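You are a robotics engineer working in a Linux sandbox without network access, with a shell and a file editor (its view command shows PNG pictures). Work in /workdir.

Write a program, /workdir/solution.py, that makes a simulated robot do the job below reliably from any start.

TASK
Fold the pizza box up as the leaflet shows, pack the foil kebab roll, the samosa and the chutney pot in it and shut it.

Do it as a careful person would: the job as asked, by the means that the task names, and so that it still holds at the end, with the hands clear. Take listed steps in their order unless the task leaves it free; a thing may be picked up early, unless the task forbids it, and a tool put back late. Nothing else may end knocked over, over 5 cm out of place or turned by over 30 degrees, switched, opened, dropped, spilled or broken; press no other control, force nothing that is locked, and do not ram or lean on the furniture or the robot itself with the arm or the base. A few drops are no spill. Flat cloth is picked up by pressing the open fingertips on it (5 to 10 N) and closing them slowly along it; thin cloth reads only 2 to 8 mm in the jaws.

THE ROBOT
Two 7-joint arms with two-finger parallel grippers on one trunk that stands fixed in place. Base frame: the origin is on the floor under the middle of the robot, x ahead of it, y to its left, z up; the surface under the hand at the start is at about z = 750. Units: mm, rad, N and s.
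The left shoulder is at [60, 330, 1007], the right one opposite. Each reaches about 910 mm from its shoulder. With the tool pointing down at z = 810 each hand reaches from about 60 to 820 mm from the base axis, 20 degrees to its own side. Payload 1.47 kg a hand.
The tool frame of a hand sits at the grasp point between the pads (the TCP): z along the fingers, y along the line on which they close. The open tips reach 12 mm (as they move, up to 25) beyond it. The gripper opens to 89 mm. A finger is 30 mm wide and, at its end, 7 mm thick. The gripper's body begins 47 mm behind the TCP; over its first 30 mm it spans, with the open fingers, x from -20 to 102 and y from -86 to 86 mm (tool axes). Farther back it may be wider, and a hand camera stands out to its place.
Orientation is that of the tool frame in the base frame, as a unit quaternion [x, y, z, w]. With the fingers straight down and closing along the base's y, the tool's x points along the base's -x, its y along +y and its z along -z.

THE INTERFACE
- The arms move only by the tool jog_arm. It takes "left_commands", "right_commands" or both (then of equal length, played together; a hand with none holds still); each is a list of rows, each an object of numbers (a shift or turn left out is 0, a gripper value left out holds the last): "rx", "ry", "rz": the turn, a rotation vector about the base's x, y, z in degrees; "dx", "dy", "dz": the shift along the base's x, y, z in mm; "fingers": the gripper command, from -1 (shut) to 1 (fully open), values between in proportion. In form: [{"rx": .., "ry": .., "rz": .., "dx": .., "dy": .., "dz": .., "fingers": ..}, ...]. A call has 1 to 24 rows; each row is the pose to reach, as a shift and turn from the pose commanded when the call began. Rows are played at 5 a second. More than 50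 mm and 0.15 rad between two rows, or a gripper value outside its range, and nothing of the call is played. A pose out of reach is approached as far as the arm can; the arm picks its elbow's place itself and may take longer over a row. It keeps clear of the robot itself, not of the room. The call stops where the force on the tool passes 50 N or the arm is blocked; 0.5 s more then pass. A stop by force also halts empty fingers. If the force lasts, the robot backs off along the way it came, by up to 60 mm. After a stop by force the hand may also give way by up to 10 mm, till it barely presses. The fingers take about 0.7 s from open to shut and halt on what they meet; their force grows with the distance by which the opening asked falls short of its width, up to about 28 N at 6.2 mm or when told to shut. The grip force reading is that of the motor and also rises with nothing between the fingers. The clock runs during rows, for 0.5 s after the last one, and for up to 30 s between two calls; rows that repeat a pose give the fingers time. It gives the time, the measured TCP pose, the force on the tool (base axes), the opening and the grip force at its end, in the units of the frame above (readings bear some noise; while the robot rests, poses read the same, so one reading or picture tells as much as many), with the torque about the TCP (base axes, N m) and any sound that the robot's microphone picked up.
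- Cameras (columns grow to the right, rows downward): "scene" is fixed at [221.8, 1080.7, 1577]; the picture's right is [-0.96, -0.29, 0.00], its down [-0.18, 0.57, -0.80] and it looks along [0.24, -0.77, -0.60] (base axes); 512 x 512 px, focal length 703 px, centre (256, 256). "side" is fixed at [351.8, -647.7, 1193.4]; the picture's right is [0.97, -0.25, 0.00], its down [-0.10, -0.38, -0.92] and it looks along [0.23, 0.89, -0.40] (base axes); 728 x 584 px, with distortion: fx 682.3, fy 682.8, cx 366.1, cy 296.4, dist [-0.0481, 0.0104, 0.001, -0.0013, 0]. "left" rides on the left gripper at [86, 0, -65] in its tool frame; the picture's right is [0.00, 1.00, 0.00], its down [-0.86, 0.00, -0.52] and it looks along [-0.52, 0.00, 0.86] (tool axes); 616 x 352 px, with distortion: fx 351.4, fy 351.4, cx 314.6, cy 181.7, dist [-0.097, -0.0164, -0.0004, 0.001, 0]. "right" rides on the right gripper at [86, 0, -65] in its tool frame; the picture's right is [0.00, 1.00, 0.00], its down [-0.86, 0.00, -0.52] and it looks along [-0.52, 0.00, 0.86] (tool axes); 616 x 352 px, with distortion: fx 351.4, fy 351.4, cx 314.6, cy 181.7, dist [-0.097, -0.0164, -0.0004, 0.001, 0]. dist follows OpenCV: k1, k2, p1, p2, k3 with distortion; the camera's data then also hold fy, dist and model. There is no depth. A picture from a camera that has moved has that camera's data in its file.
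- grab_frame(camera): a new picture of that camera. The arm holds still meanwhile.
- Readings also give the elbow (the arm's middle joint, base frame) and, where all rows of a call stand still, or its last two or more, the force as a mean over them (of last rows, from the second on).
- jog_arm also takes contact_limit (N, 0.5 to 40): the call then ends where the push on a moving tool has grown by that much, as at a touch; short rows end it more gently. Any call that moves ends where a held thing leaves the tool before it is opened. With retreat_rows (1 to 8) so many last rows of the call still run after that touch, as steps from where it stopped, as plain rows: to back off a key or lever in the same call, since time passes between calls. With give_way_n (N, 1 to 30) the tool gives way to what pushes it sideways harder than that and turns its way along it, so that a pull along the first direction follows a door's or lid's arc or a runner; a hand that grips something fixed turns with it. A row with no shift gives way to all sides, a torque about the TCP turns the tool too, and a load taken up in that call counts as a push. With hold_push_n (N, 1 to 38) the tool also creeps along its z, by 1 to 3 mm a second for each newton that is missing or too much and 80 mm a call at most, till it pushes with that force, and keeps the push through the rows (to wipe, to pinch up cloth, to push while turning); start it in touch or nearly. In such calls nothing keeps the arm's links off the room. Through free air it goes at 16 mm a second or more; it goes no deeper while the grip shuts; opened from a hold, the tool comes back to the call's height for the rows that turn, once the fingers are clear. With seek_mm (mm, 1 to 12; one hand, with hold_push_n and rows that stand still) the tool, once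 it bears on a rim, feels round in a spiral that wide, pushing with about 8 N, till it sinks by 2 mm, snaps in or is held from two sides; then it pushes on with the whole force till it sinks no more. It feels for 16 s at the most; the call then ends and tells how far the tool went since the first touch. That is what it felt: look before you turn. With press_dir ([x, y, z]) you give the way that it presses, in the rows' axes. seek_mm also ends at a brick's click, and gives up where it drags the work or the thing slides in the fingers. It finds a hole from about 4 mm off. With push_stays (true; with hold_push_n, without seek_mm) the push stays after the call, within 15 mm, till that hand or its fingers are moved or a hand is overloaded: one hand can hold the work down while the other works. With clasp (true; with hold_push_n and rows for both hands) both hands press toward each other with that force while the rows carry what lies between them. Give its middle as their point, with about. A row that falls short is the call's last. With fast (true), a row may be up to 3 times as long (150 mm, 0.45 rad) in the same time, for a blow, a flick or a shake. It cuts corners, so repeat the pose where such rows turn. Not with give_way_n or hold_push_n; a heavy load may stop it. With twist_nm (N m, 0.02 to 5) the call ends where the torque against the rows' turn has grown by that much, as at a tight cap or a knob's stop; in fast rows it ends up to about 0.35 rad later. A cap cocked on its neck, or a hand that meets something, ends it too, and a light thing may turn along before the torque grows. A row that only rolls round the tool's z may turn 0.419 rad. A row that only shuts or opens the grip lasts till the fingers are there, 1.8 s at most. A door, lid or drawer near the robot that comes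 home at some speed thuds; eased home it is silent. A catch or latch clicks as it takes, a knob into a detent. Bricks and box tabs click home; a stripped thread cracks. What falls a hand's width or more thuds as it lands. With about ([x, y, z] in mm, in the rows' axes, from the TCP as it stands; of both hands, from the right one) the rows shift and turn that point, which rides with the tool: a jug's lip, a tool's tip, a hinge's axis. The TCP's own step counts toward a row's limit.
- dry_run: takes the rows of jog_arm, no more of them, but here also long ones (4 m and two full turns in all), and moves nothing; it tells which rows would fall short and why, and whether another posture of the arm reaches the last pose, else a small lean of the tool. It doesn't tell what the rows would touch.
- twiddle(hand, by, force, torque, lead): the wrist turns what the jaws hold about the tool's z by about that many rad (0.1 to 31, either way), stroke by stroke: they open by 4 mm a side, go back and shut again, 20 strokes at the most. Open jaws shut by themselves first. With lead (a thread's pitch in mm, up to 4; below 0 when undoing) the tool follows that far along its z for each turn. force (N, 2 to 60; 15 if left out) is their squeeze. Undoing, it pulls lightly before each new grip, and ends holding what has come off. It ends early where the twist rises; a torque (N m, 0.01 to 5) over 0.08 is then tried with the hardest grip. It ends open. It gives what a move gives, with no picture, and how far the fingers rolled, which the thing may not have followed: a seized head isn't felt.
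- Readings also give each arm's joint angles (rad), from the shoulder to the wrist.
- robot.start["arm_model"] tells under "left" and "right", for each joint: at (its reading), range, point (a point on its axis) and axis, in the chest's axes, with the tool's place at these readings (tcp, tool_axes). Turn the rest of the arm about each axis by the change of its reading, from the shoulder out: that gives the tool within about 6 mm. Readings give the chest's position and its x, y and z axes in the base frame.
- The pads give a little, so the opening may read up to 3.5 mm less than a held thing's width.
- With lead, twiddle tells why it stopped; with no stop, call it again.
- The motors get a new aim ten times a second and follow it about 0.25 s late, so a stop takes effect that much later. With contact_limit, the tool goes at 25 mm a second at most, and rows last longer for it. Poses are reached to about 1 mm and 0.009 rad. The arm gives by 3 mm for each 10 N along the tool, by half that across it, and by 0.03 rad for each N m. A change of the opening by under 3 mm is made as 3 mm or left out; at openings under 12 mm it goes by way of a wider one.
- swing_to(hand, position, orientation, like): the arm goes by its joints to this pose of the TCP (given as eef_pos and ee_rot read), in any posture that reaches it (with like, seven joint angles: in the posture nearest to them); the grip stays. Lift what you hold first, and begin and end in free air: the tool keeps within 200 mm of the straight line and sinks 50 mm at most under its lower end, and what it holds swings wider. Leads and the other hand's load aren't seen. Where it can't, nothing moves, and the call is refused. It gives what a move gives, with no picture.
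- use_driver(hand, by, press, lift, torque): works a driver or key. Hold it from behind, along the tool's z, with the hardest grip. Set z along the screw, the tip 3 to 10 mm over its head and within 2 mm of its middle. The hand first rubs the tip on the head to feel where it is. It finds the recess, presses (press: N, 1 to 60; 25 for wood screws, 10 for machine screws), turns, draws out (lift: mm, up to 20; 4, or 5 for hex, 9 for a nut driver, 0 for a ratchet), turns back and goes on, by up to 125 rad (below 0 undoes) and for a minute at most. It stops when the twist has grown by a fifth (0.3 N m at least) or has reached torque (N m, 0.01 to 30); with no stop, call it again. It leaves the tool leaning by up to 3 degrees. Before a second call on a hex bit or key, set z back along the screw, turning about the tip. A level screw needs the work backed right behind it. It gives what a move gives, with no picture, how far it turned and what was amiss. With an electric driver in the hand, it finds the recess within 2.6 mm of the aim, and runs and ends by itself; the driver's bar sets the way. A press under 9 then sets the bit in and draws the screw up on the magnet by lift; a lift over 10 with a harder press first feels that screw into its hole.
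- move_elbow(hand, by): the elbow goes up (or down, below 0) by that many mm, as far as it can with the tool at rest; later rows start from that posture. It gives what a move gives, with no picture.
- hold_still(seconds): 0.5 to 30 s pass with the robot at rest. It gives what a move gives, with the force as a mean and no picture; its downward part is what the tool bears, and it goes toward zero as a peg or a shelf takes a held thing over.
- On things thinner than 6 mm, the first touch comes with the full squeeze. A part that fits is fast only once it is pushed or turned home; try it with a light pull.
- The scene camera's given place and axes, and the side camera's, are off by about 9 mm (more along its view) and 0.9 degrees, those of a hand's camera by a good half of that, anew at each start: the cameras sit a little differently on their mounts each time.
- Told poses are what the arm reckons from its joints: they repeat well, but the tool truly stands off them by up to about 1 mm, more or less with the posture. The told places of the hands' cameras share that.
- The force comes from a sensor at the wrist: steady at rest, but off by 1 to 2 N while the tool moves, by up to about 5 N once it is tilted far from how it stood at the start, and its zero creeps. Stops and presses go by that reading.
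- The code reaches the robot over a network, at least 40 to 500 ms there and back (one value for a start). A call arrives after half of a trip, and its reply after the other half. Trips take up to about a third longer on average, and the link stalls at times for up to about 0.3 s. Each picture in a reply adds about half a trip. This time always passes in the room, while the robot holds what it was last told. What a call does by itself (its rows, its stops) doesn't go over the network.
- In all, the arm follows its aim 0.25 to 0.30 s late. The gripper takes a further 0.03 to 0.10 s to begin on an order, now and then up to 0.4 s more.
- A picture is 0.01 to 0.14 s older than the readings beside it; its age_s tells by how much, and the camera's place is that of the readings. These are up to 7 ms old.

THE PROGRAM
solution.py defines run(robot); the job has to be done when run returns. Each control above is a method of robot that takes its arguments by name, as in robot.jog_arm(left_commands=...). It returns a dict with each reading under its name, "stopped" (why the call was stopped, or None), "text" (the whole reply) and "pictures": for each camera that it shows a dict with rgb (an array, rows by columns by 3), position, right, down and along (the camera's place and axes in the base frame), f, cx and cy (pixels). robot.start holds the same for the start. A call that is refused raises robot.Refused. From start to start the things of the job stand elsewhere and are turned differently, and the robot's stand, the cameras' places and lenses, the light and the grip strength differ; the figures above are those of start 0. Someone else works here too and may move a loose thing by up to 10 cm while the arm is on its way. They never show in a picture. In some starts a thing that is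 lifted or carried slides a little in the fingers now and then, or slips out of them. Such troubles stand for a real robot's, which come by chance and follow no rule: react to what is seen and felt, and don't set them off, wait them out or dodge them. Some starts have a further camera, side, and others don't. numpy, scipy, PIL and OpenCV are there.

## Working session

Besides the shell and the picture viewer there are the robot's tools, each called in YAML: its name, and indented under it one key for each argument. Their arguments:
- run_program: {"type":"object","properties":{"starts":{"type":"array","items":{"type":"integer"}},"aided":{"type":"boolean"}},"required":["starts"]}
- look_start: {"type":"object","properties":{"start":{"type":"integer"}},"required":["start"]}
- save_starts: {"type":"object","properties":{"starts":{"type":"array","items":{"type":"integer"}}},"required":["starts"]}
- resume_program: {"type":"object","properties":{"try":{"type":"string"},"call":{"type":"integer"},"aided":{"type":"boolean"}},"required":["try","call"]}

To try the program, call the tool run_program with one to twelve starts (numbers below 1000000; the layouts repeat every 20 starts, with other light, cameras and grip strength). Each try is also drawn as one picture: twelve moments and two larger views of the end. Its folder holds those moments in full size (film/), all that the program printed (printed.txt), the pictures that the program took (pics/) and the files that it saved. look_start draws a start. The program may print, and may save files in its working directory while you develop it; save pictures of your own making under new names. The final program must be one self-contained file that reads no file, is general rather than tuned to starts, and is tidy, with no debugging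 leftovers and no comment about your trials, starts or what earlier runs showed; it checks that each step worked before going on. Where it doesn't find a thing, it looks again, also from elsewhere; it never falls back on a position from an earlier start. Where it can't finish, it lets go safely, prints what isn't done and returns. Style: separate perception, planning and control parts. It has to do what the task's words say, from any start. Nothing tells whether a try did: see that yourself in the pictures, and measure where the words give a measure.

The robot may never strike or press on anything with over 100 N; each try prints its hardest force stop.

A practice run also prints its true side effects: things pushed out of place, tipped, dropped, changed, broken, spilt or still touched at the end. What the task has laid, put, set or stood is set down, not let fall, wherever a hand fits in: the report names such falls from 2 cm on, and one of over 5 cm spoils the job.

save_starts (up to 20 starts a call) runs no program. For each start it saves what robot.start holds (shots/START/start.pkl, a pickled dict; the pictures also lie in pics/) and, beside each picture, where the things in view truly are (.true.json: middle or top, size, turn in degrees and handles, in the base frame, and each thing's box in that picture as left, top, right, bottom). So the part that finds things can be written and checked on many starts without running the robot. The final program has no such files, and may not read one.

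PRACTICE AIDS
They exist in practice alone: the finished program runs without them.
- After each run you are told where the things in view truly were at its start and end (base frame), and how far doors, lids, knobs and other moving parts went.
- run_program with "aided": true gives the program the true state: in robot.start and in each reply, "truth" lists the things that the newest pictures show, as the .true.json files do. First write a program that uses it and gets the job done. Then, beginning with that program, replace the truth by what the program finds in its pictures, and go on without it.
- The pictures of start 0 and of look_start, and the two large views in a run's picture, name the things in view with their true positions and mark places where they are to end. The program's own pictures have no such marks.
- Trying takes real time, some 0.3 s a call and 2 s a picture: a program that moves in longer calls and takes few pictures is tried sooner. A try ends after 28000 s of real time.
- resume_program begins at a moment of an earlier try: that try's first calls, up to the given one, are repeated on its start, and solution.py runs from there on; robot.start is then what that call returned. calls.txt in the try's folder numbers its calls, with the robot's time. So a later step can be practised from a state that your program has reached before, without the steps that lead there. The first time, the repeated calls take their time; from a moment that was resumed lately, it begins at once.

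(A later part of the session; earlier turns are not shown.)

```bash
cd /workdir && cat exp_028.py exp_043.py exp.py dev_load.py plan20.py; ls runs | tr '\n' ' '
```

```text
def run(robot):
    g=Rig(robot)
    g.play({'left':[(*g.cmd['left'],-1)],'right':[(*g.cmd['right'],-1)]})
    park(g,'right')
    c,B=look(g)
    for sg,name,w,h in ((-1,'left','right','left'),(1,'right','left','right')):
        ex=B[:,0]*sg
        holder(g,h,c,B,(-20*sg,5 if h=='left' else -5),bias=0.15*ex)
        F=Flap(g,w,c+B@[sg*91.5,5 if w=='left' else -5,0],ex,53,B@blade((sg,0,0)),name+' side')
        transit(g,w,F.to([59,0,20]),F.M)
        fold(F,148,v=sg<0)
        unpin(g,h)
        if sg>0: break
        park(g,'right'); g.move('left',(g.cmd['left'][0]+[0,0,80],None))
        c,B=look(g)
        carry(g,'left',c,B,np.array([455,150,750.]),0,via=c+[-20,70,0])
        transit(g,'left',(450,380,900),B@blade((1,0,0)),grip=-1)
        c,B=look(g)
    transit(g,'left',(450,380,900),B@blade((0,1,0)))
    c,B=look(g)
    holder(g,'right',c,B,(0,-30),f=14,lean=20)
    ear(g,'left',c,B,1,1); ear(g,'left',c,B,-1,1)
    unpin(g,'right'); transit(g,'right',(450,-150,900),B@blade((0,-1,0)))
    holder(g,'left',c,B,(0,20),f=28,lean=18)
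    c,B=look(g)
    ear(g,'right',c,B,1,-1); ear(g,'right',c,B,-1,-1)
    g.shot('side')
    front(g,'right',c,B)
    g.shot('side')
    g.save()
def run(robot):
    g=Rig(robot); h='right'
    try:
        c,B=look(g)
        holder(g,'right',c,B,(-15,245),bias=0.28*B[:,0])
        F=Flap(g,'left',c+B@[87,260,0],B[:,0],46.5,B@blade((1,0,0)),'right lid wing')
        transit(g,'left',F.to([53,0,20]),F.M)
        fold(F,98)
        unpin(g,'right')
        g.move('left',(g.cmd['left'][0]+[0,60,30],None))
        c,B=look(g)
        holder(g,'right',c,B,(0,225),bias=0.28*B[:,1])
        F=Flap(g,'left',c+B@[0,332.3,0],B[:,1],45.7,B@blade((0,1,0)),'lid flap')
        transit(g,'left',F.to([53,0,20]),F.M)
        fold(F,168)
        unpin(g,'right')
        g.move('left',(g.cmd['left'][0]+[-100,60,60],None))
        c,B=look(g)
        holder(g,'right',c,B,(15,245),bias=-0.28*B[:,0])
        F=Flap(g,'left',c+B@[-87,260,0],-B[:,0],46.5,B@blade((-1,0,0)),'left lid wing')
        transit(g,'left',F.to([53,0,20]),F.M)
        fold(F,98)
        unpin(g,'right')
        transit(g,'left',(400,450,900),B@blade((0,-1,0)))
        g.move('right',(g.cmd['right'][0]+[0,0,70],None),((420,40,880),None))
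        c,B=look(g)
        holder(g,'right',c,B,(-20,10),f=20,lean=8)
        raiseback(g,'left',c,B)
        unpin(g,'right'); g.move('right',(g.cmd['right'][0]+[0,0,90],None))
        c,B=look(g); g.shot('side')
    finally: g.save()
import pickle
def run(robot):
    g=Rig(robot); out=[]
    def shot(h,pic=None):
        r=robot.start if pic else robot.grab_frame(camera=h)
        out.append(dict(hand=h,pic=r['pictures'][h],reading={k:v for k,v in g.reading.items() if k not in('pictures','truth')},truth=r.get('truth')))
    for h in HANDS: shot(h,1)
    g.play({h:[g.aim[h]] for h in HANDS},0)
    try:
        for st in ([(310,230,1120,160),(310,-190,1120,-160)],[(560,220,1080,0),(560,-90,1080,0)],[(420,380,1080,90),(380,-270,1080,-90)]):
            for h,p in zip(HANDS,st): g.swing(h,(vec(*p[:3]),pointing_down(p[3])))
            for h in HANDS: shot(h)
    finally: pickle.dump(out,open('log.pkl','wb'))
import glob,pickle,numpy as np
np.set_printoptions(precision=2,suppress=True,linewidth=170)
for f in sorted(glob.glob('/workdir/src/*.py')): exec(compile(open(f).read(),f,'exec'))
START=pickle.load(open('/workdir/shots/0/start.pkl','rb'))
ARMS={h:Arm(h,START) for h in HANDS}
import cv2
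def overlay(v,box,scale=1):
    im=np.clip(np.exp(v.light)[...,None]*np.dstack([np.exp(-v.colour[...,0]/2-v.colour[...,1]/6),np.exp(v.colour[...,1]/3),np.exp(v.colour[...,0]/2-v.colour[...,1]/6)])*1.25,0,255)
    im=(im*(0.6+0.4*v.seen[...,None])).astype(np.uint8); im[...,0]=np.where(v.seen<.5,np.minimum(255,im[...,0].astype(int)+60),im[...,0])
    im=cv2.resize(im,None,fx=scale,fy=scale,interpolation=cv2.INTER_CUBIC)
    if box is not None:
        e=v.edges(box,3); fr=box.frames(); m=e.misses(v,fr)
        A,S=(np.array(p)[e.panel] for p in zip(*fr.values())); px=v.project(np.einsum('nij,nj->ni',A,e.flat)+S)
        for p,f,d in zip(px,e.found,m): cv2.circle(im,tuple(np.int32(((p+.5)*scale-.5)*8)),8,(0,200,0) if f and abs(d)<1.5 else (0,0,255),-1,cv2.LINE_AA,3)
    return im
def grid(ims,cols,path):
    h,w=max(i.shape[0] for i in ims),max(i.shape[1] for i in ims)
    ims=[cv2.copyMakeBorder(i if i.ndim==3 else cv2.cvtColor(i,cv2.COLOR_GRAY2BGR),0,h-i.shape[0],0,w-i.shape[1],0) for i in ims]; ims+= [ims[0]*0]*(-len(ims)%cols)
    cv2.imwrite(path,np.vstack([np.hstack(ims[k:k+cols]) for k in range(0,len(ims),cols)]))
def survey_views(i,run='052'):
    L=pickle.load(open(f'/workdir/runs/{run}_start{i}/log.pkl','rb'))
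    cams={h:Camera(white_of([s['pic'] for s in L if s['hand']==h])) for h in HANDS}
    return cams,[View(s['pic'],cams[s['hand']],s['reading'][s['hand']+'_finger_gap'],ARMS[OTHER[s['hand']]].spheres(vec(*s['reading'][OTHER[s['hand']]+'_joint angles']))) for s in L]
def true_box(T):
    """least squares pose from the truth's panel middles"""
    t=T['pizza box']; b=Box(*t['centre'][:2],t['yaw'])
    return b
import json,glob,numpy as np,cv2
half=[(0,-207.5),(33,-207.5),(33,-210.5),(69,-210.5),(69,-207.5),(88,-207.5),(90,-156.5),(93,-150),(93,-96.5),(95,-96),(95,-152),(133,-152),(143,-132),(144.5,-93),(144.5,93),(143,132),(133,152),(95,152),(95,96),(93,96.5),(93,149),(88,150),(88,155),(110,165),(126,183),(133.5,205),(133.5,310),(88,327),(82,332),(70,378),(0,378)]
out=np.array(half+[(-x,y) for x,y in half[::-1]],float)
def things(i):
    T={}
    for f in glob.glob(f'shots/{i}/pics/*.true.json'):
        for t in json.load(open(f))['things']: T[t['name']]=t
    return T
if __name__=='__main__':
  ims=[]
  for i in range(20):
    T=things(i); b=T['pizza box']; c=np.array(b['centre'][:2]); a=np.radians(b['yaw'])
    ref=T.get('peach saucer'); sh=np.array(ref['centre'][:2])-[595,-195] if ref else None
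    if sh is None:
        ref=T['toothpick holder']; sh=np.array(ref['centre'][:2])-[429,-161]
    s=.4; im=np.full((260,400,3),255,np.uint8)
    P=lambda p:np.int32(np.round(np.stack([(620-(np.array(p)[...,1]-sh[1]))*s,(880-(np.array(p)[...,0]-sh[0]))*s],-1)))
    Rm=np.array([[np.cos(a),-np.sin(a)],[np.sin(a),np.cos(a)]])
    cv2.fillPoly(im,[P(out@Rm.T+c)],(120,170,200))
    cv2.line(im,P(np.array([350,-500])+sh),P(np.array([350,700])+sh),(0,0,0))
    for n,t in T.items():
        if 'size' in t and 'centre' in t and not n.startswith('pizza'):
            w,l,_=t['size']
            if t['tilt']>45: w=t['size'][2]
            box=cv2.boxPoints((tuple(t['centre'][:2]),(w,l),t['yaw']))
            col=(0,0,255) if n in('samosa','chutney pot','foil kebab roll') else (100,100,100)
            if abs(w-l)<1 : cv2.circle(im,P(t['centre'][:2]),int(w/2*s),col)
            else: cv2.polylines(im,[P(box)],True,col)
    cv2.putText(im,f"{i} sh{sh} c{c} y{b['yaw']}",(2,12),0,.4,(0,0,0)); cv2.rectangle(im,(0,0),(399,259),(0,0,0)); ims.append(im)
    print(i,sh,c-sh,b['yaw'],[(n[:3],(np.array(T[n]['centre'][:2])-sh).tolist()) for n in('foil kebab roll','samosa','chutney pot') if n in T], sorted(n for n in T if not n.startswith('pizza')) if i<3 else '')
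  cv2.imwrite('v/a.png',np.vstack([np.hstack(ims[k:k+4]) for k in range(0,20,4)]))
002_start0 003_start0 004_start0 005_start0 006_start0 007_start0 008_start0 009_start0 010_start0 011_start0 012_start0 013_start0 014_start0 015_start0 016_start0 017_start0 018_start0 019_start0 020_start0 021_start0 022_start0 023_start0 024_start0 025_start0 026_start0 027_start0 028_start0 029_start0 030_start0 031_start0 032_start0 033_start0 034_start0 035_start0 036_start0 037_start0 038_start0 039_start0 040_start0 041_start0 042_start0 043_start0 044_start0 045_start0 046_start0 047_start0 048_start0 049_start0 050_start0 051_start0 052_start1 052_start11 052_start14 052_start18 052_start2 052_start5 052_start7 052_start9 
```

```bash
cd /workdir && ls runs/051_start0 runs/052_start1; for r in 029 030 031 032 033 034; do echo "=== $r"; f=$(ls runs/${r}_start0/*.py | head -1); awk '/^def run\(robot\)/{p=1} p' $f; done
```

```text
runs/051_start0:
calls.txt
film
film.png
log.pkl
pics
printed.txt
solution.py
trace.pkl

runs/052_start1:
calls.txt
film
film.png
log.pkl
pics
printed.txt
solution.py
=== 029
def run(robot):
    g=Rig(robot)
    c,B=np.array([456,147.5,750.]),rot('z',-1)
    nudge(g,'right',c,B,-1); nudge(g,'right',c,B,1)
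    F,x0,z0=front(g,'right',c,B)
    g.shot('side')
    g.save()
=== 030
def run(robot):
    g=Rig(robot); h='right'
    c,B=np.array([456,147.5,750.]),rot('z',-1)
    at,rep=pinch(g,h,c,B,None)
    rep('start')
    g.move(h,at(-56.5,-56.5,68)); rep('turned')
    g.move(h,at(-80,-56.5,68),at(-104,-54,66)); rep('open')
    for rho,yo in ((90,-104),(105,-102),(120,-99),(135,-98.5),(150,-98),(165,-98),(175,-98)):
        t=np.radians(rho); yi=-90+38*np.sin(t)-1.5*np.cos(t); z=56+38*np.cos(t)+1.5*np.sin(t)
        g.move(h,at(yo,yi,z),step=5); rep(rho)
    p,M,_=at(-98,-88.5,17)
    g.move(h,(p,M,-1)); g.grip(h,-1); rep('squeeze')
    g.shot('side'); g.shot('scene'); g.shot('left')
    g.save()
=== 031
def run(robot):
    g=Rig(robot); h='right'
    c,B=np.array([456,147.5,750.]),rot('z',-1)
    at,rep=pinch(g,h,c,B,None)
    rep('start')
    p,M=g.pose(h)
    for i in range(5):
        g.move(h,(g.cmd[h][0]+[0,0,3],M)); rep(i)
    g.shot('side'); g.shot('scene'); g.shot('left')
    g.grip(h,cmdf(30)); rep('open'); g.move(h,(g.cmd[h][0]+[0,0,50],M)); rep('up')
    g.shot('side'); g.shot('scene'); g.shot('left')
    g.save()
=== 032
def run(robot):
    g=Rig(robot); h='right'
    c,B=np.array([456,147.5,750.]),rot('z',-1)
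    at,rep=pinch(g,h,c,B,None)
    rep('start')
    def relax(fz=2):
        f=g.force(h); g.play({h:[(g.cmd[h][0]+(f-[0,0,fz])/[4,4,3],g.cmd[h][1],-1)]},keep=True)
    for i in range(3): relax(); rep('relax')
    for a in (4,4,4,-4,-4,-4):
        p,M=g.cmd[h]; gap=g.last[h+'_finger_gap']; piv=p+M[:,2]*25-B[:,1]*gap/2; Q=rot(B[:,0],a)
        g.play({h:[(piv+Q@(p-piv),Q@M,-1)]},keep=True); rep(a); relax(); rep('  ')
    g.shot('side'); g.shot('scene'); g.shot('left')
    g.save()
=== 033
def run(robot):
    g=Rig(robot); h='right'
    c,B=np.array([456,147.5,750.]),rot('z',-1)
    at,rep=pinch(g,h,c,B,None)
    rep('start')
    def relax(fz=2):
        f=g.force(h); g.play({h:[(g.cmd[h][0]+(f-[0,0,fz])/[4,4,3],g.cmd[h][1],-1)]},keep=True)
    g.last=robot.hold_still(seconds=2); rep('wait')
    for a in (-4,-4,-4,4,4,4):
        p,M=g.cmd[h]; gap=g.last[h+'_finger_gap']; piv=p+M[:,2]*25+B[:,1]*gap/2; Q=rot(B[:,0],a)
        g.play({h:[(piv+Q@(p-piv),Q@M,-1)]},keep=True); rep(a); relax(6); rep('  ')
    g.shot('left')
    g.grip(h,cmdf(25)); rep('open'); g.move(h,(g.cmd[h][0]+[0,0,50],None)); rep('up')
    g.shot('side'); g.shot('scene'); g.shot('left')
    g.save()
=== 034
def run(robot):
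    g=Rig(robot); h='right'
    c,B=np.array([457,148,750.]),rot('z',-1)
    g.move('left',(g.cmd['left'][0]+[0,0,40],None)); g.sync('left'); g.move('left',(g.cmd['left'][0]+[0,0,80],None)); g.show('left')
    transit(g,'left',(450,380,900),blade((0,1,0)))
    g.move(h,(g.cmd[h][0]+[0,-108,0],rot('z',1)@g.cmd[h][1]),step=15); g.show(h); print(angles(g))
    g.grip(h,cmdf(30)); g.move(h,(g.cmd[h][0]+[0,0,45],None)); g.grip(h,-1)
    c,B=look(g)
    M=B@blade((1,0,0)); g.move(h,(tcp(c+B@[0,-90,60],M,0),M))
    for z in (56,52,48,44):
        g.play({h:[(tcp(c+B@[0,-90,z],M,0),M,-1)]*2},keep=True); g.show(h,z); print(angles(g))
    g.move(h,(tcp(c+B@[0,-90,100],M,0),M))
    c,B=look(g)
    holder(g,'right',c,B,(-15,245),bias=0.15*B[:,0])
    F=Flap(g,'left',c+B@[87,260,0],B[:,0],46.5,B@blade((1,0,0)),'right lid wing')
    transit(g,'left',F.to([53,0,20]),F.M)
    g.shot('left')
    fold(F,158,v=True)
    g.shot('scene')
    g.save()
```

```bash
cd /workdir && for r in 049 050 051; do echo "=== $r"; f=$(ls runs/${r}_start0/*.py | head -1); awk '/^def run\(robot\)/{p=1} p' $f; done; cat runs/050_start0/printed.txt | tail -30;  cat runs/051_start0/printed.txt | tail -30
```

```text
=== 049
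def run(robot):
    g=Rig(robot)
    try:
        c,B=look(g); B=np.eye(3); T=g.truth()
        g.move('right',(g.cmd['right'][0]+[0,-100,70],None)); hop(g,'right',(450,-280,950),blade((0,-1,0)))
        g.move('left',(g.cmd['left'][0]+[0,0,60],None))
        for name,h,head,w,lean,spot in (('foil kebab roll','left',85,36,12,(38,25)),('samosa','left',103,49,0,(-35,45)),('chutney pot','right',-90,51,8,(-35,-25))):
            t=T[name]; p=np.array(t['centre'],float); d=rot('z',head)[:,0]
            M=blade(d); ax=d*np.sign(d[1]); M=rot(ax,-lean)@M
            tip=lambda p,z:tcp(np.r_[p[:2],750+z],M,w)
            if h=='right': g.move('left',(g.cmd['left'][0]+[0,200,60],None))
            hop(g,h,tip(p,150)-[30,0,0],M); g.grip(h,cmdf(w+26)); g.shot(h); g.move(h,(tip(p,70),M)); g.shot(h)
            g.last=robot.hold_still(seconds=1.5); f0=g.force(h)
            g.move(h,(tip(p,5+lean*.6),M),step=15); g.shot(h); g.show(h,name)
            for k in (6,3,0,-3):
                g.grip(h,cmdf(w+k)); print(w+k,g.last[h+'_finger_gap'],g.last[h+'_gripper_force'],g.force(h))
            g.move(h,(tip(p,70),M),step=15); g.last=robot.hold_still(seconds=1.5); print('weight',g.force(h)-f0,g.last[h+'_finger_gap'],g.last[h+'_gripper_force'],g.truth().get(name)); g.shot(h)
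            q=c+[*spot,0]
            g.move(h,(tip(p,125)-[20,0,0],M),(tip(q,125),M),step=30); g.move(h,(tip(q,9+lean*.6),M),step=15); g.show(h,'down')
            g.grip(h,cmdf(w+14)); g.move(h,(tip(q,130),M),step=20); g.shot(h); print(g.truth(g.seen).get(name))
        g.move('right',(g.cmd['right'][0]+[0,-150,30],None))
        c,B=look(g); g.shot('side')
    finally: g.save()
=== 050
def run(robot):
    g=Rig(robot)
    try:
        c,B=look(g); B=rot('z',-.7); g.shot('left'); T=g.truth(g.seen); T['foil kebab roll']={'centre':[635,176,764]}
        for name,h,head,w,lean,spot in (('foil kebab roll','left',79,36,0,(38,30)),):
            t=T[name]; p=np.array(t['centre'],float); d=rot('z',head)[:,0]
            M=blade(d); ax=d*np.sign(d[1]); M=rot(ax,-lean)@M
            tip=lambda p,z:tcp(np.r_[p[:2],750+z],M,w)
            hop(g,h,tip(p,190),M); g.grip(h,cmdf(w+20)); g.move(h,(tip(p,70),M))
            g.last=robot.hold_still(seconds=3); f0=g.force(h)
            g.move(h,(tip(p,5+lean*.6),M),step=15); g.show(h,name)
            for k in (3,0,-3):
                g.grip(h,cmdf(w+k)); print(w+k,g.last[h+'_finger_gap'],g.last[h+'_gripper_force'],g.force(h))
            g.move(h,(tip(p,70),M),step=15); g.last=robot.hold_still(seconds=3); print('weight',g.force(h)-f0,g.last[h+'_finger_gap'],g.last[h+'_gripper_force'],g.truth().get(name))
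            q=c+[*spot,0]
            g.move(h,(tip(p,135),M)); M=blade(B[:,1]); g.move(h,(tip(q,135),M),step=30); g.move(h,(tip(q,9+lean*.6),M),step=15); g.show(h,'down')
            g.grip(h,cmdf(w+12)); g.move(h,(tip(q,170),M),step=20)
        c,B=look(g); B=rot('z',-.7)
        at,go,rep=clasp(g,c,B,26)
        g.grip('left',-1); hop(g,'left',at('left',26,0,128,60)[0],at('left',26,0,128)[1])
        p,M=at('right',26,0,128,60); g.grip('right',-1)
        hop(g,'right',(330,100,950),M); g.move('right',(p,M))
        g.shot('side')
        go([(26,0,128)]); go([(26,0,100)],8); go([(26,0,85.5)],4); g.shot('side')
        for a,b in ((38,0),(50,0),(62,0),(72,3),(80,8),(85,14),(88,22),(89,32),(89,42),(89,52),(89,62),(89,72)):
            go([(a,b,85.5)])
            if np.linalg.norm(boxpose(g)[0]-c)>35: break
        g.shot('side')
    finally: g.save()
=== 051
def run(robot):
    g=Rig(robot)
    try:
        c,B=np.array([454,39,750.]),rot('z',-.7)
        at,go,rep=clasp(g,c,B,26)
        for h in g.cmd: g.cmd[h]=at(h,89,72,85.5)
        go([(89,79,85.5)])
        go([(89,79,96)],3)
        go([(89,79,105,40)])
        g.move('right',(g.cmd['right'][0]+[0,-120,60],None))
        for i in range(3): g.last=robot.hold_still(seconds=3); print(angles(g))
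        M=blade((1,0,0)); P=lambda z:(tcp(c+B@[0,-45,z],M,0),M)
        g.move('left',(g.cmd['left'][0]+[0,0,40],None),P(150))
        for z in (110,95,85,75,68,62,58,55,53,51): g.move('left',P(z),step=6,keep=True); print(z,angles(g),g.force('left'),g.pose('left')[0][2]-774.1)
        g.last=robot.hold_still(seconds=3)
        g.move('left',P(65),step=3); g.move('left',P(150)); g.move('left',(g.cmd['left'][0]+[0,250,50],None)); g.shot('side')
        for i in (1,3,10,30):
            g.last=robot.hold_still(seconds=i); T=g.truth(); print(g.last['t'],{k[10:]:v['now'] for k,v in T.items() if 'now' in v})
        g.shot('side'); g.shot('scene')
    finally: g.save()
box [454.0, 39.0, 751.0] -1.0 t0 bw=26 fw=90 iw=88 lbe=86 llw=48 l=-1 lf=100 rlw=49 wt=91
foil kebab roll left t 685.5 [634.7 176.3 779.4] F [ 0.1 -0.5  0.3] gap 55.5 
39 38.7 0.0 [ 0.5 -0.4  0.1]
36 36.0 0.4 [ 0.6 -0.4  0.3]
33 32.7 2.2 [ 0.5 -0.3  0.8]
weight [ 0.   0.  -0.9] 32.7 1.3 {'name': 'foil kebab roll', 'centre': [634.0, 176.0, 829.0], 'size': [105.0, 36.0, 28.0], 'yaw': -101.0, 'tilt': 0, 'foot_top_z': [815.0, 843.0]}
down left t 701.7 [492.3  69.5 783.1] F [ 0.3 -0.5 -0.9] gap 32.7 
box [454.0, 39.0, 751.0] -1.0 t0 bw=26 fw=90 iw=88 lbe=86 ls=89 rbe=86 rlw=49 rs=90 wt=91
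(26, 0, 128) box [454.0, 39.0, 751.0] -1.0 t0 bw=26 lbe=86 llw=48 ls=89 l=-1 lf=100 rbe=86 rlw=49 rs=90 | (array([ 0.3, -0.6, -0.4]), array([0.4, 0.3, 0.1])) (array([ 0.2, -0.1,  0.3]), array([ 0.3, -0.3, -0.3]))
(26, 0, 100) box [454.0, 39.0, 751.0] -1.0 t0 bw=24 lbe=86 llw=68 ls=89 l=-1 lf=100 rbe=86 rlw=72 rs=90 | (array([-1.2, -0.1, -0.3]), array([-1.9,  1.3,  0.5])) (array([ 0.5,  0.3, -0. ]), array([ 2.5, -0.6,  0. ]))
(26, 0, 85.5) box [454.0, 39.0, 752.0] -1.0 t0 bw=24 lbe=86 llw=88 ls=89 l=-1 lf=100 rbe=86 rlw=94 rs=90 | (array([-2.6, -0.3,  0.5]), array([-3.6, -0.3,  1.3])) (array([1.4, 0.6, 0.9]), array([ 4.8,  0.6, -0.2]))
(38, 0, 85.5) box [454.0, 39.0, 751.0] -1.0 t0 bw=35 lbe=86 llw=89 ls=89 l=-1 lf=100 rbe=86 rlw=94 rs=90 | (array([-2.6, -0.1, -0.8]), array([-3.6, -0.4,  0.1])) (array([0.6, 0.5, 0.3]), array([ 4.1, -0. , -0.6]))
(50, 0, 85.5) box [455.0, 38.0, 752.0] -1.0 t0 bw=45 lbe=86 llw=90 ls=89 l=2 lf=100 rbe=87 rlw=94 rs=90 | (array([-2.5, -0.5, -1.1]), array([-3.5,  0.6, -0.8])) (array([0.8, 0.5, 0.3]), array([ 3.9, -0.8, -0.6]))
(62, 0, 85.5) box [455.0, 37.0, 752.0] 0.0 t0 bw=55 lbe=87 llw=91 ls=89 l=3 lf=100 rbe=88 rlw=93 rs=90 wt=91 | (array([-1.9, -0. , -1. ]), array([-3.4,  0.7, -0.9])) (array([1.1, 1.3, 0.7]), array([ 3.7, -0.5, -0.4]))
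(72, 3, 85.5) box [455.0, 36.0, 752.0] 0.0 t0 bw=65 iw=88 lbe=88 llw=91 ls=89 l=6 lf=100 rbe=88 rlw=93 rs=90 wt=91 | (array([-1.9, -1.2, -0.9]), array([-2.9,  0.8, -0.2])) (array([0.9, 0.4, 0.8]), array([ 3.4, -0.2, -0.4]))
(80, 8, 85.5) box [455.0, 36.0, 751.0] 0.0 t0 bw=74 iw=88 lbe=88 llw=91 ls=89 l=10 lf=100 rbe=89 rlw=93 rs=90 wt=91 | (array([-1.6, -0.2, -0.6]), array([-3.2,  1.1,  0.5])) (array([1.3, 1. , 0.9]), array([3.6, 0. , 0.7]))
(85, 14, 85.5) box [455.0, 36.0, 751.0] 0.0 t0 bw=82 iw=88 lbe=89 llw=90 ls=89 l=12 lf=100 rbe=89 rlw=94 rs=90 wt=91 | (array([-1.7,  0. ,  0.1]), array([-3.6,  0.5,  1.8])) (array([0.9, 0.8, 1.4]), array([ 4.3, -0.2,  1.5]))
(88, 22, 85.5) box [455.0, 36.0, 751.0] 0.0 t0 bw=89 iw=88 lbe=90 llw=90 ls=89 l=14 lf=100 rbe=90 rlw=94 rs=90 wt=91 | (array([-1.6, -0.4,  0.5]), array([-2.6,  1.4,  0.9])) (array([1.1, 0.4, 2. ]), array([ 3.6, -1.3,  1.8]))
(89, 32, 85.5) box [455.0, 36.0, 751.0] 0.0 t0 bw=90 iw=88 lbe=90 llw=90 ls=89 l=23 lf=100 rbe=90 rlw=94 rs=90 wt=91 | (array([-1.2, -0.1,  0.3]), array([-3.2,  1.5,  1.2])) (array([1.5, 0.8, 1.4]), array([ 3.5, -1.1,  0.7]))
(89, 42, 85.5) box [455.0, 36.0, 751.0] 0.0 t0 fw=90 iw=88 lbe=90 llw=90 ls=89 l=34 lf=100 rbe=90 rlw=94 rs=90 wt=91 | (array([-1.4, -0.9, -0.1]), array([-3.1,  0.9,  0.2])) (array([1.3, 1. , 1.2]), array([3.7, 0.4, 0.7]))
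(89, 52, 85.5) box [455.0, 36.0, 751.0] 0.0 t0 fw=90 iw=88 lbe=90 llw=90 ls=89 l=44 lf=100 rbe=90 rlw=94 rs=90 wt=91 | (array([-1.5, -0.4, -0.2]), array([-3.5,  0.4,  0.8])) (array([1.2, 0.7, 1.5]), array([ 3.9, -0.7,  0.7]))
(89, 62, 85.5) box [455.0, 36.0, 751.0] 0.0 t0 fw=90 iw=88 lbe=90 llw=90 ls=89 l=54 lf=100 rbe=90 rlw=94 rs=90 wt=91 | (array([-0.9, -0.8, -0.2]), array([-3.3,  1.1,  0.8])) (array([1.1, 1.1, 0.9]), array([ 4.3, -1.1,  0.6]))
(89, 72, 85.5) box [455.0, 36.0, 751.0] 0.0 t0 fw=90 iw=88 lbe=90 llw=90 ls=89 l=64 lf=100 rbe=90 rlw=94 rs=90 wt=91 | (array([-1.3, -0.7, -0.1]), array([-3.4,  0.3,  0.9])) (array([1.4, 0.9, 1.1]), array([ 3.2, -0.1,  0.3]))
(89, 79, 85.5) box [454.0, 36.0, 751.0] 0.0 t0 fw=90 iw=88 lbe=90 llw=89 ls=89 l=71 lf=100 rbe=90 rlw=94 rs=90 wt=91 | (array([-1.5, -1. ,  0.1]), array([-2.9,  1.2,  0.8])) (array([1.1, 1.2, 1.2]), array([3.2, 0.1, 0.3]))
(89, 79, 96) box [454.0, 36.0, 751.0] 0.0 t0 fw=90 iw=88 lbe=90 llw=88 ls=89 l=71 lf=100 rbe=90 rlw=88 rs=90 wt=91 | (array([-0.3, -0.3, -0.2]), array([0.4, 0.3, 0.3])) (array([-0.6,  0.3,  0.5]), array([-0.3, -0.2, -0.2]))
(89, 79, 105, 40) box [454.0, 36.0, 751.0] 0.0 t0 fw=90 iw=88 lbe=90 llw=88 ls=89 l=71 lf=100 rbe=90 rlw=88 rs=90 wt=91 | (array([-0.5, -1.3,  0.2]), array([0.3, 0.2, 0. ])) (array([0.1, 0.1, 0.2]), array([ 0.1, -0.5, -0.3]))
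box [454.0, 36.0, 751.0] 0.0 t0 fw=90 iw=88 llw=88 l=71 lf=100 rbe=90 rlw=88 rs=90 wt=91
box [454.0, 36.0, 751.0] 0.0 t0 fw=90 iw=88 llw=88 l=71 lf=100 rbe=90 rlw=88 rs=90 wt=91
box [454.0, 36.0, 751.0] 0.0 t0 fw=90 iw=88 llw=88 l=71 lf=100 rbe=90 rlw=88 rs=90 wt=91
110 box [454.0, 36.0, 751.0] 0.0 t0 bw=90 fw=90 iw=88 lbe=90 llw=88 ls=89 l=71 lf=100 rlw=88 rs=90 wt=91 [ 0.3 -0.3  0.1] 110.0
95 box [454.0, 36.0, 751.0] 0.0 t0 bw=90 fw=90 iw=88 lbe=90 llw=88 ls=89 l=74 lf=100 rlw=88 rs=90 wt=91 [ 0.6 -1.   2. ] 96.0
85 box [454.0, 36.0, 751.0] 0.0 t0 bw=90 fw=90 iw=88 lbe=90 llw=88 ls=89 l=78 lf=100 rlw=88 rs=90 wt=91 [ 0.6 -0.9  1.7] 85.5
75 box [454.0, 36.0, 751.0] 0.0 t0 bw=90 fw=90 iw=88 lbe=90 llw=88 ls=89 l=82 lf=100 rlw=88 rs=90 wt=91 [ 0.5 -1.   1.5] 75.89999999999998
68 box [454.0, 36.0, 751.0] 0.0 t0 bw=90 fw=90 iw=88 lbe=90 llw=88 ls=89 l=84 lf=100 rlw=88 rs=90 wt=91 [ 0.  -1.2  1.8] 69.29999999999995
62 box [454.0, 36.0, 751.0] 0.0 t0 bw=90 fw=90 iw=88 llw=88 ls=89 l=87 lf=100 rbe=90 rlw=88 rs=90 wt=91 [ 0.6 -1.2  1.9] 62.5
58 box [454.0, 36.0, 751.0] 0.0 t0 bw=90 fw=90 iw=88 llw=88 ls=89 l=88 lf=100 rbe=90 rlw=88 rs=90 wt=91 [ 0.6 -0.9  1.5] 58.89999999999998
55 box [454.0, 36.0, 751.0] 0.0 t0 bw=90 fw=90 iw=88 llw=88 ls=89 l=89 lf=100 rbe=90 rlw=88 rs=90 wt=91 [ 0.3 -0.5  2. ] 56.5
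53 box [454.0, 36.0, 751.0] 0.0 t0 bw=90 fw=90 iw=88 llw=88 ls=89 l=90 lf=100 rbe=90 rlw=88 rs=90 wt=91 [-0.1  0.   3. ] 54.69999999999993
51 box [454.0, 36.0, 751.0] 0.0 t0 bw=90 fw=90 iw=88 llw=88 ls=89 l=91 lf=100 rbe=90 rlw=88 rs=90 wt=91 [-0.1  0.2  3. ] 53.0
791.5 {'wall top': 90.9, 'front wall': 89.5, 'inner wall': 88.4, 'lid flap': 99.5, 'left lid wing': 88.0, 'left side': 89.4, 'back wall': 90.5, 'right back ear': 90.0, 'left back ear': 90.0}
795.4 {'wall top': 90.9, 'front wall': 89.5, 'inner wall': 88.4, 'lid flap': 99.5, 'left lid wing': 88.0, 'left side': 89.4, 'back wall': 90.5, 'right back ear': 90.0, 'left back ear': 90.0}
806.2 {'wall top': 90.9, 'front wall': 89.5, 'inner wall': 88.4, 'lid flap': 99.5, 'left lid wing': 88.0, 'left side': 89.4, 'back wall': 90.5, 'right back ear': 90.0, 'left back ear': 90.0}
837.0 {'wall top': 90.9, 'front wall': 89.5, 'inner wall': 88.4, 'lid flap': 99.5, 'left lid wing': 88.0, 'left side': 89.4, 'back wall': 90.5, 'right back ear': 90.0, 'left back ear': 90.0}
```

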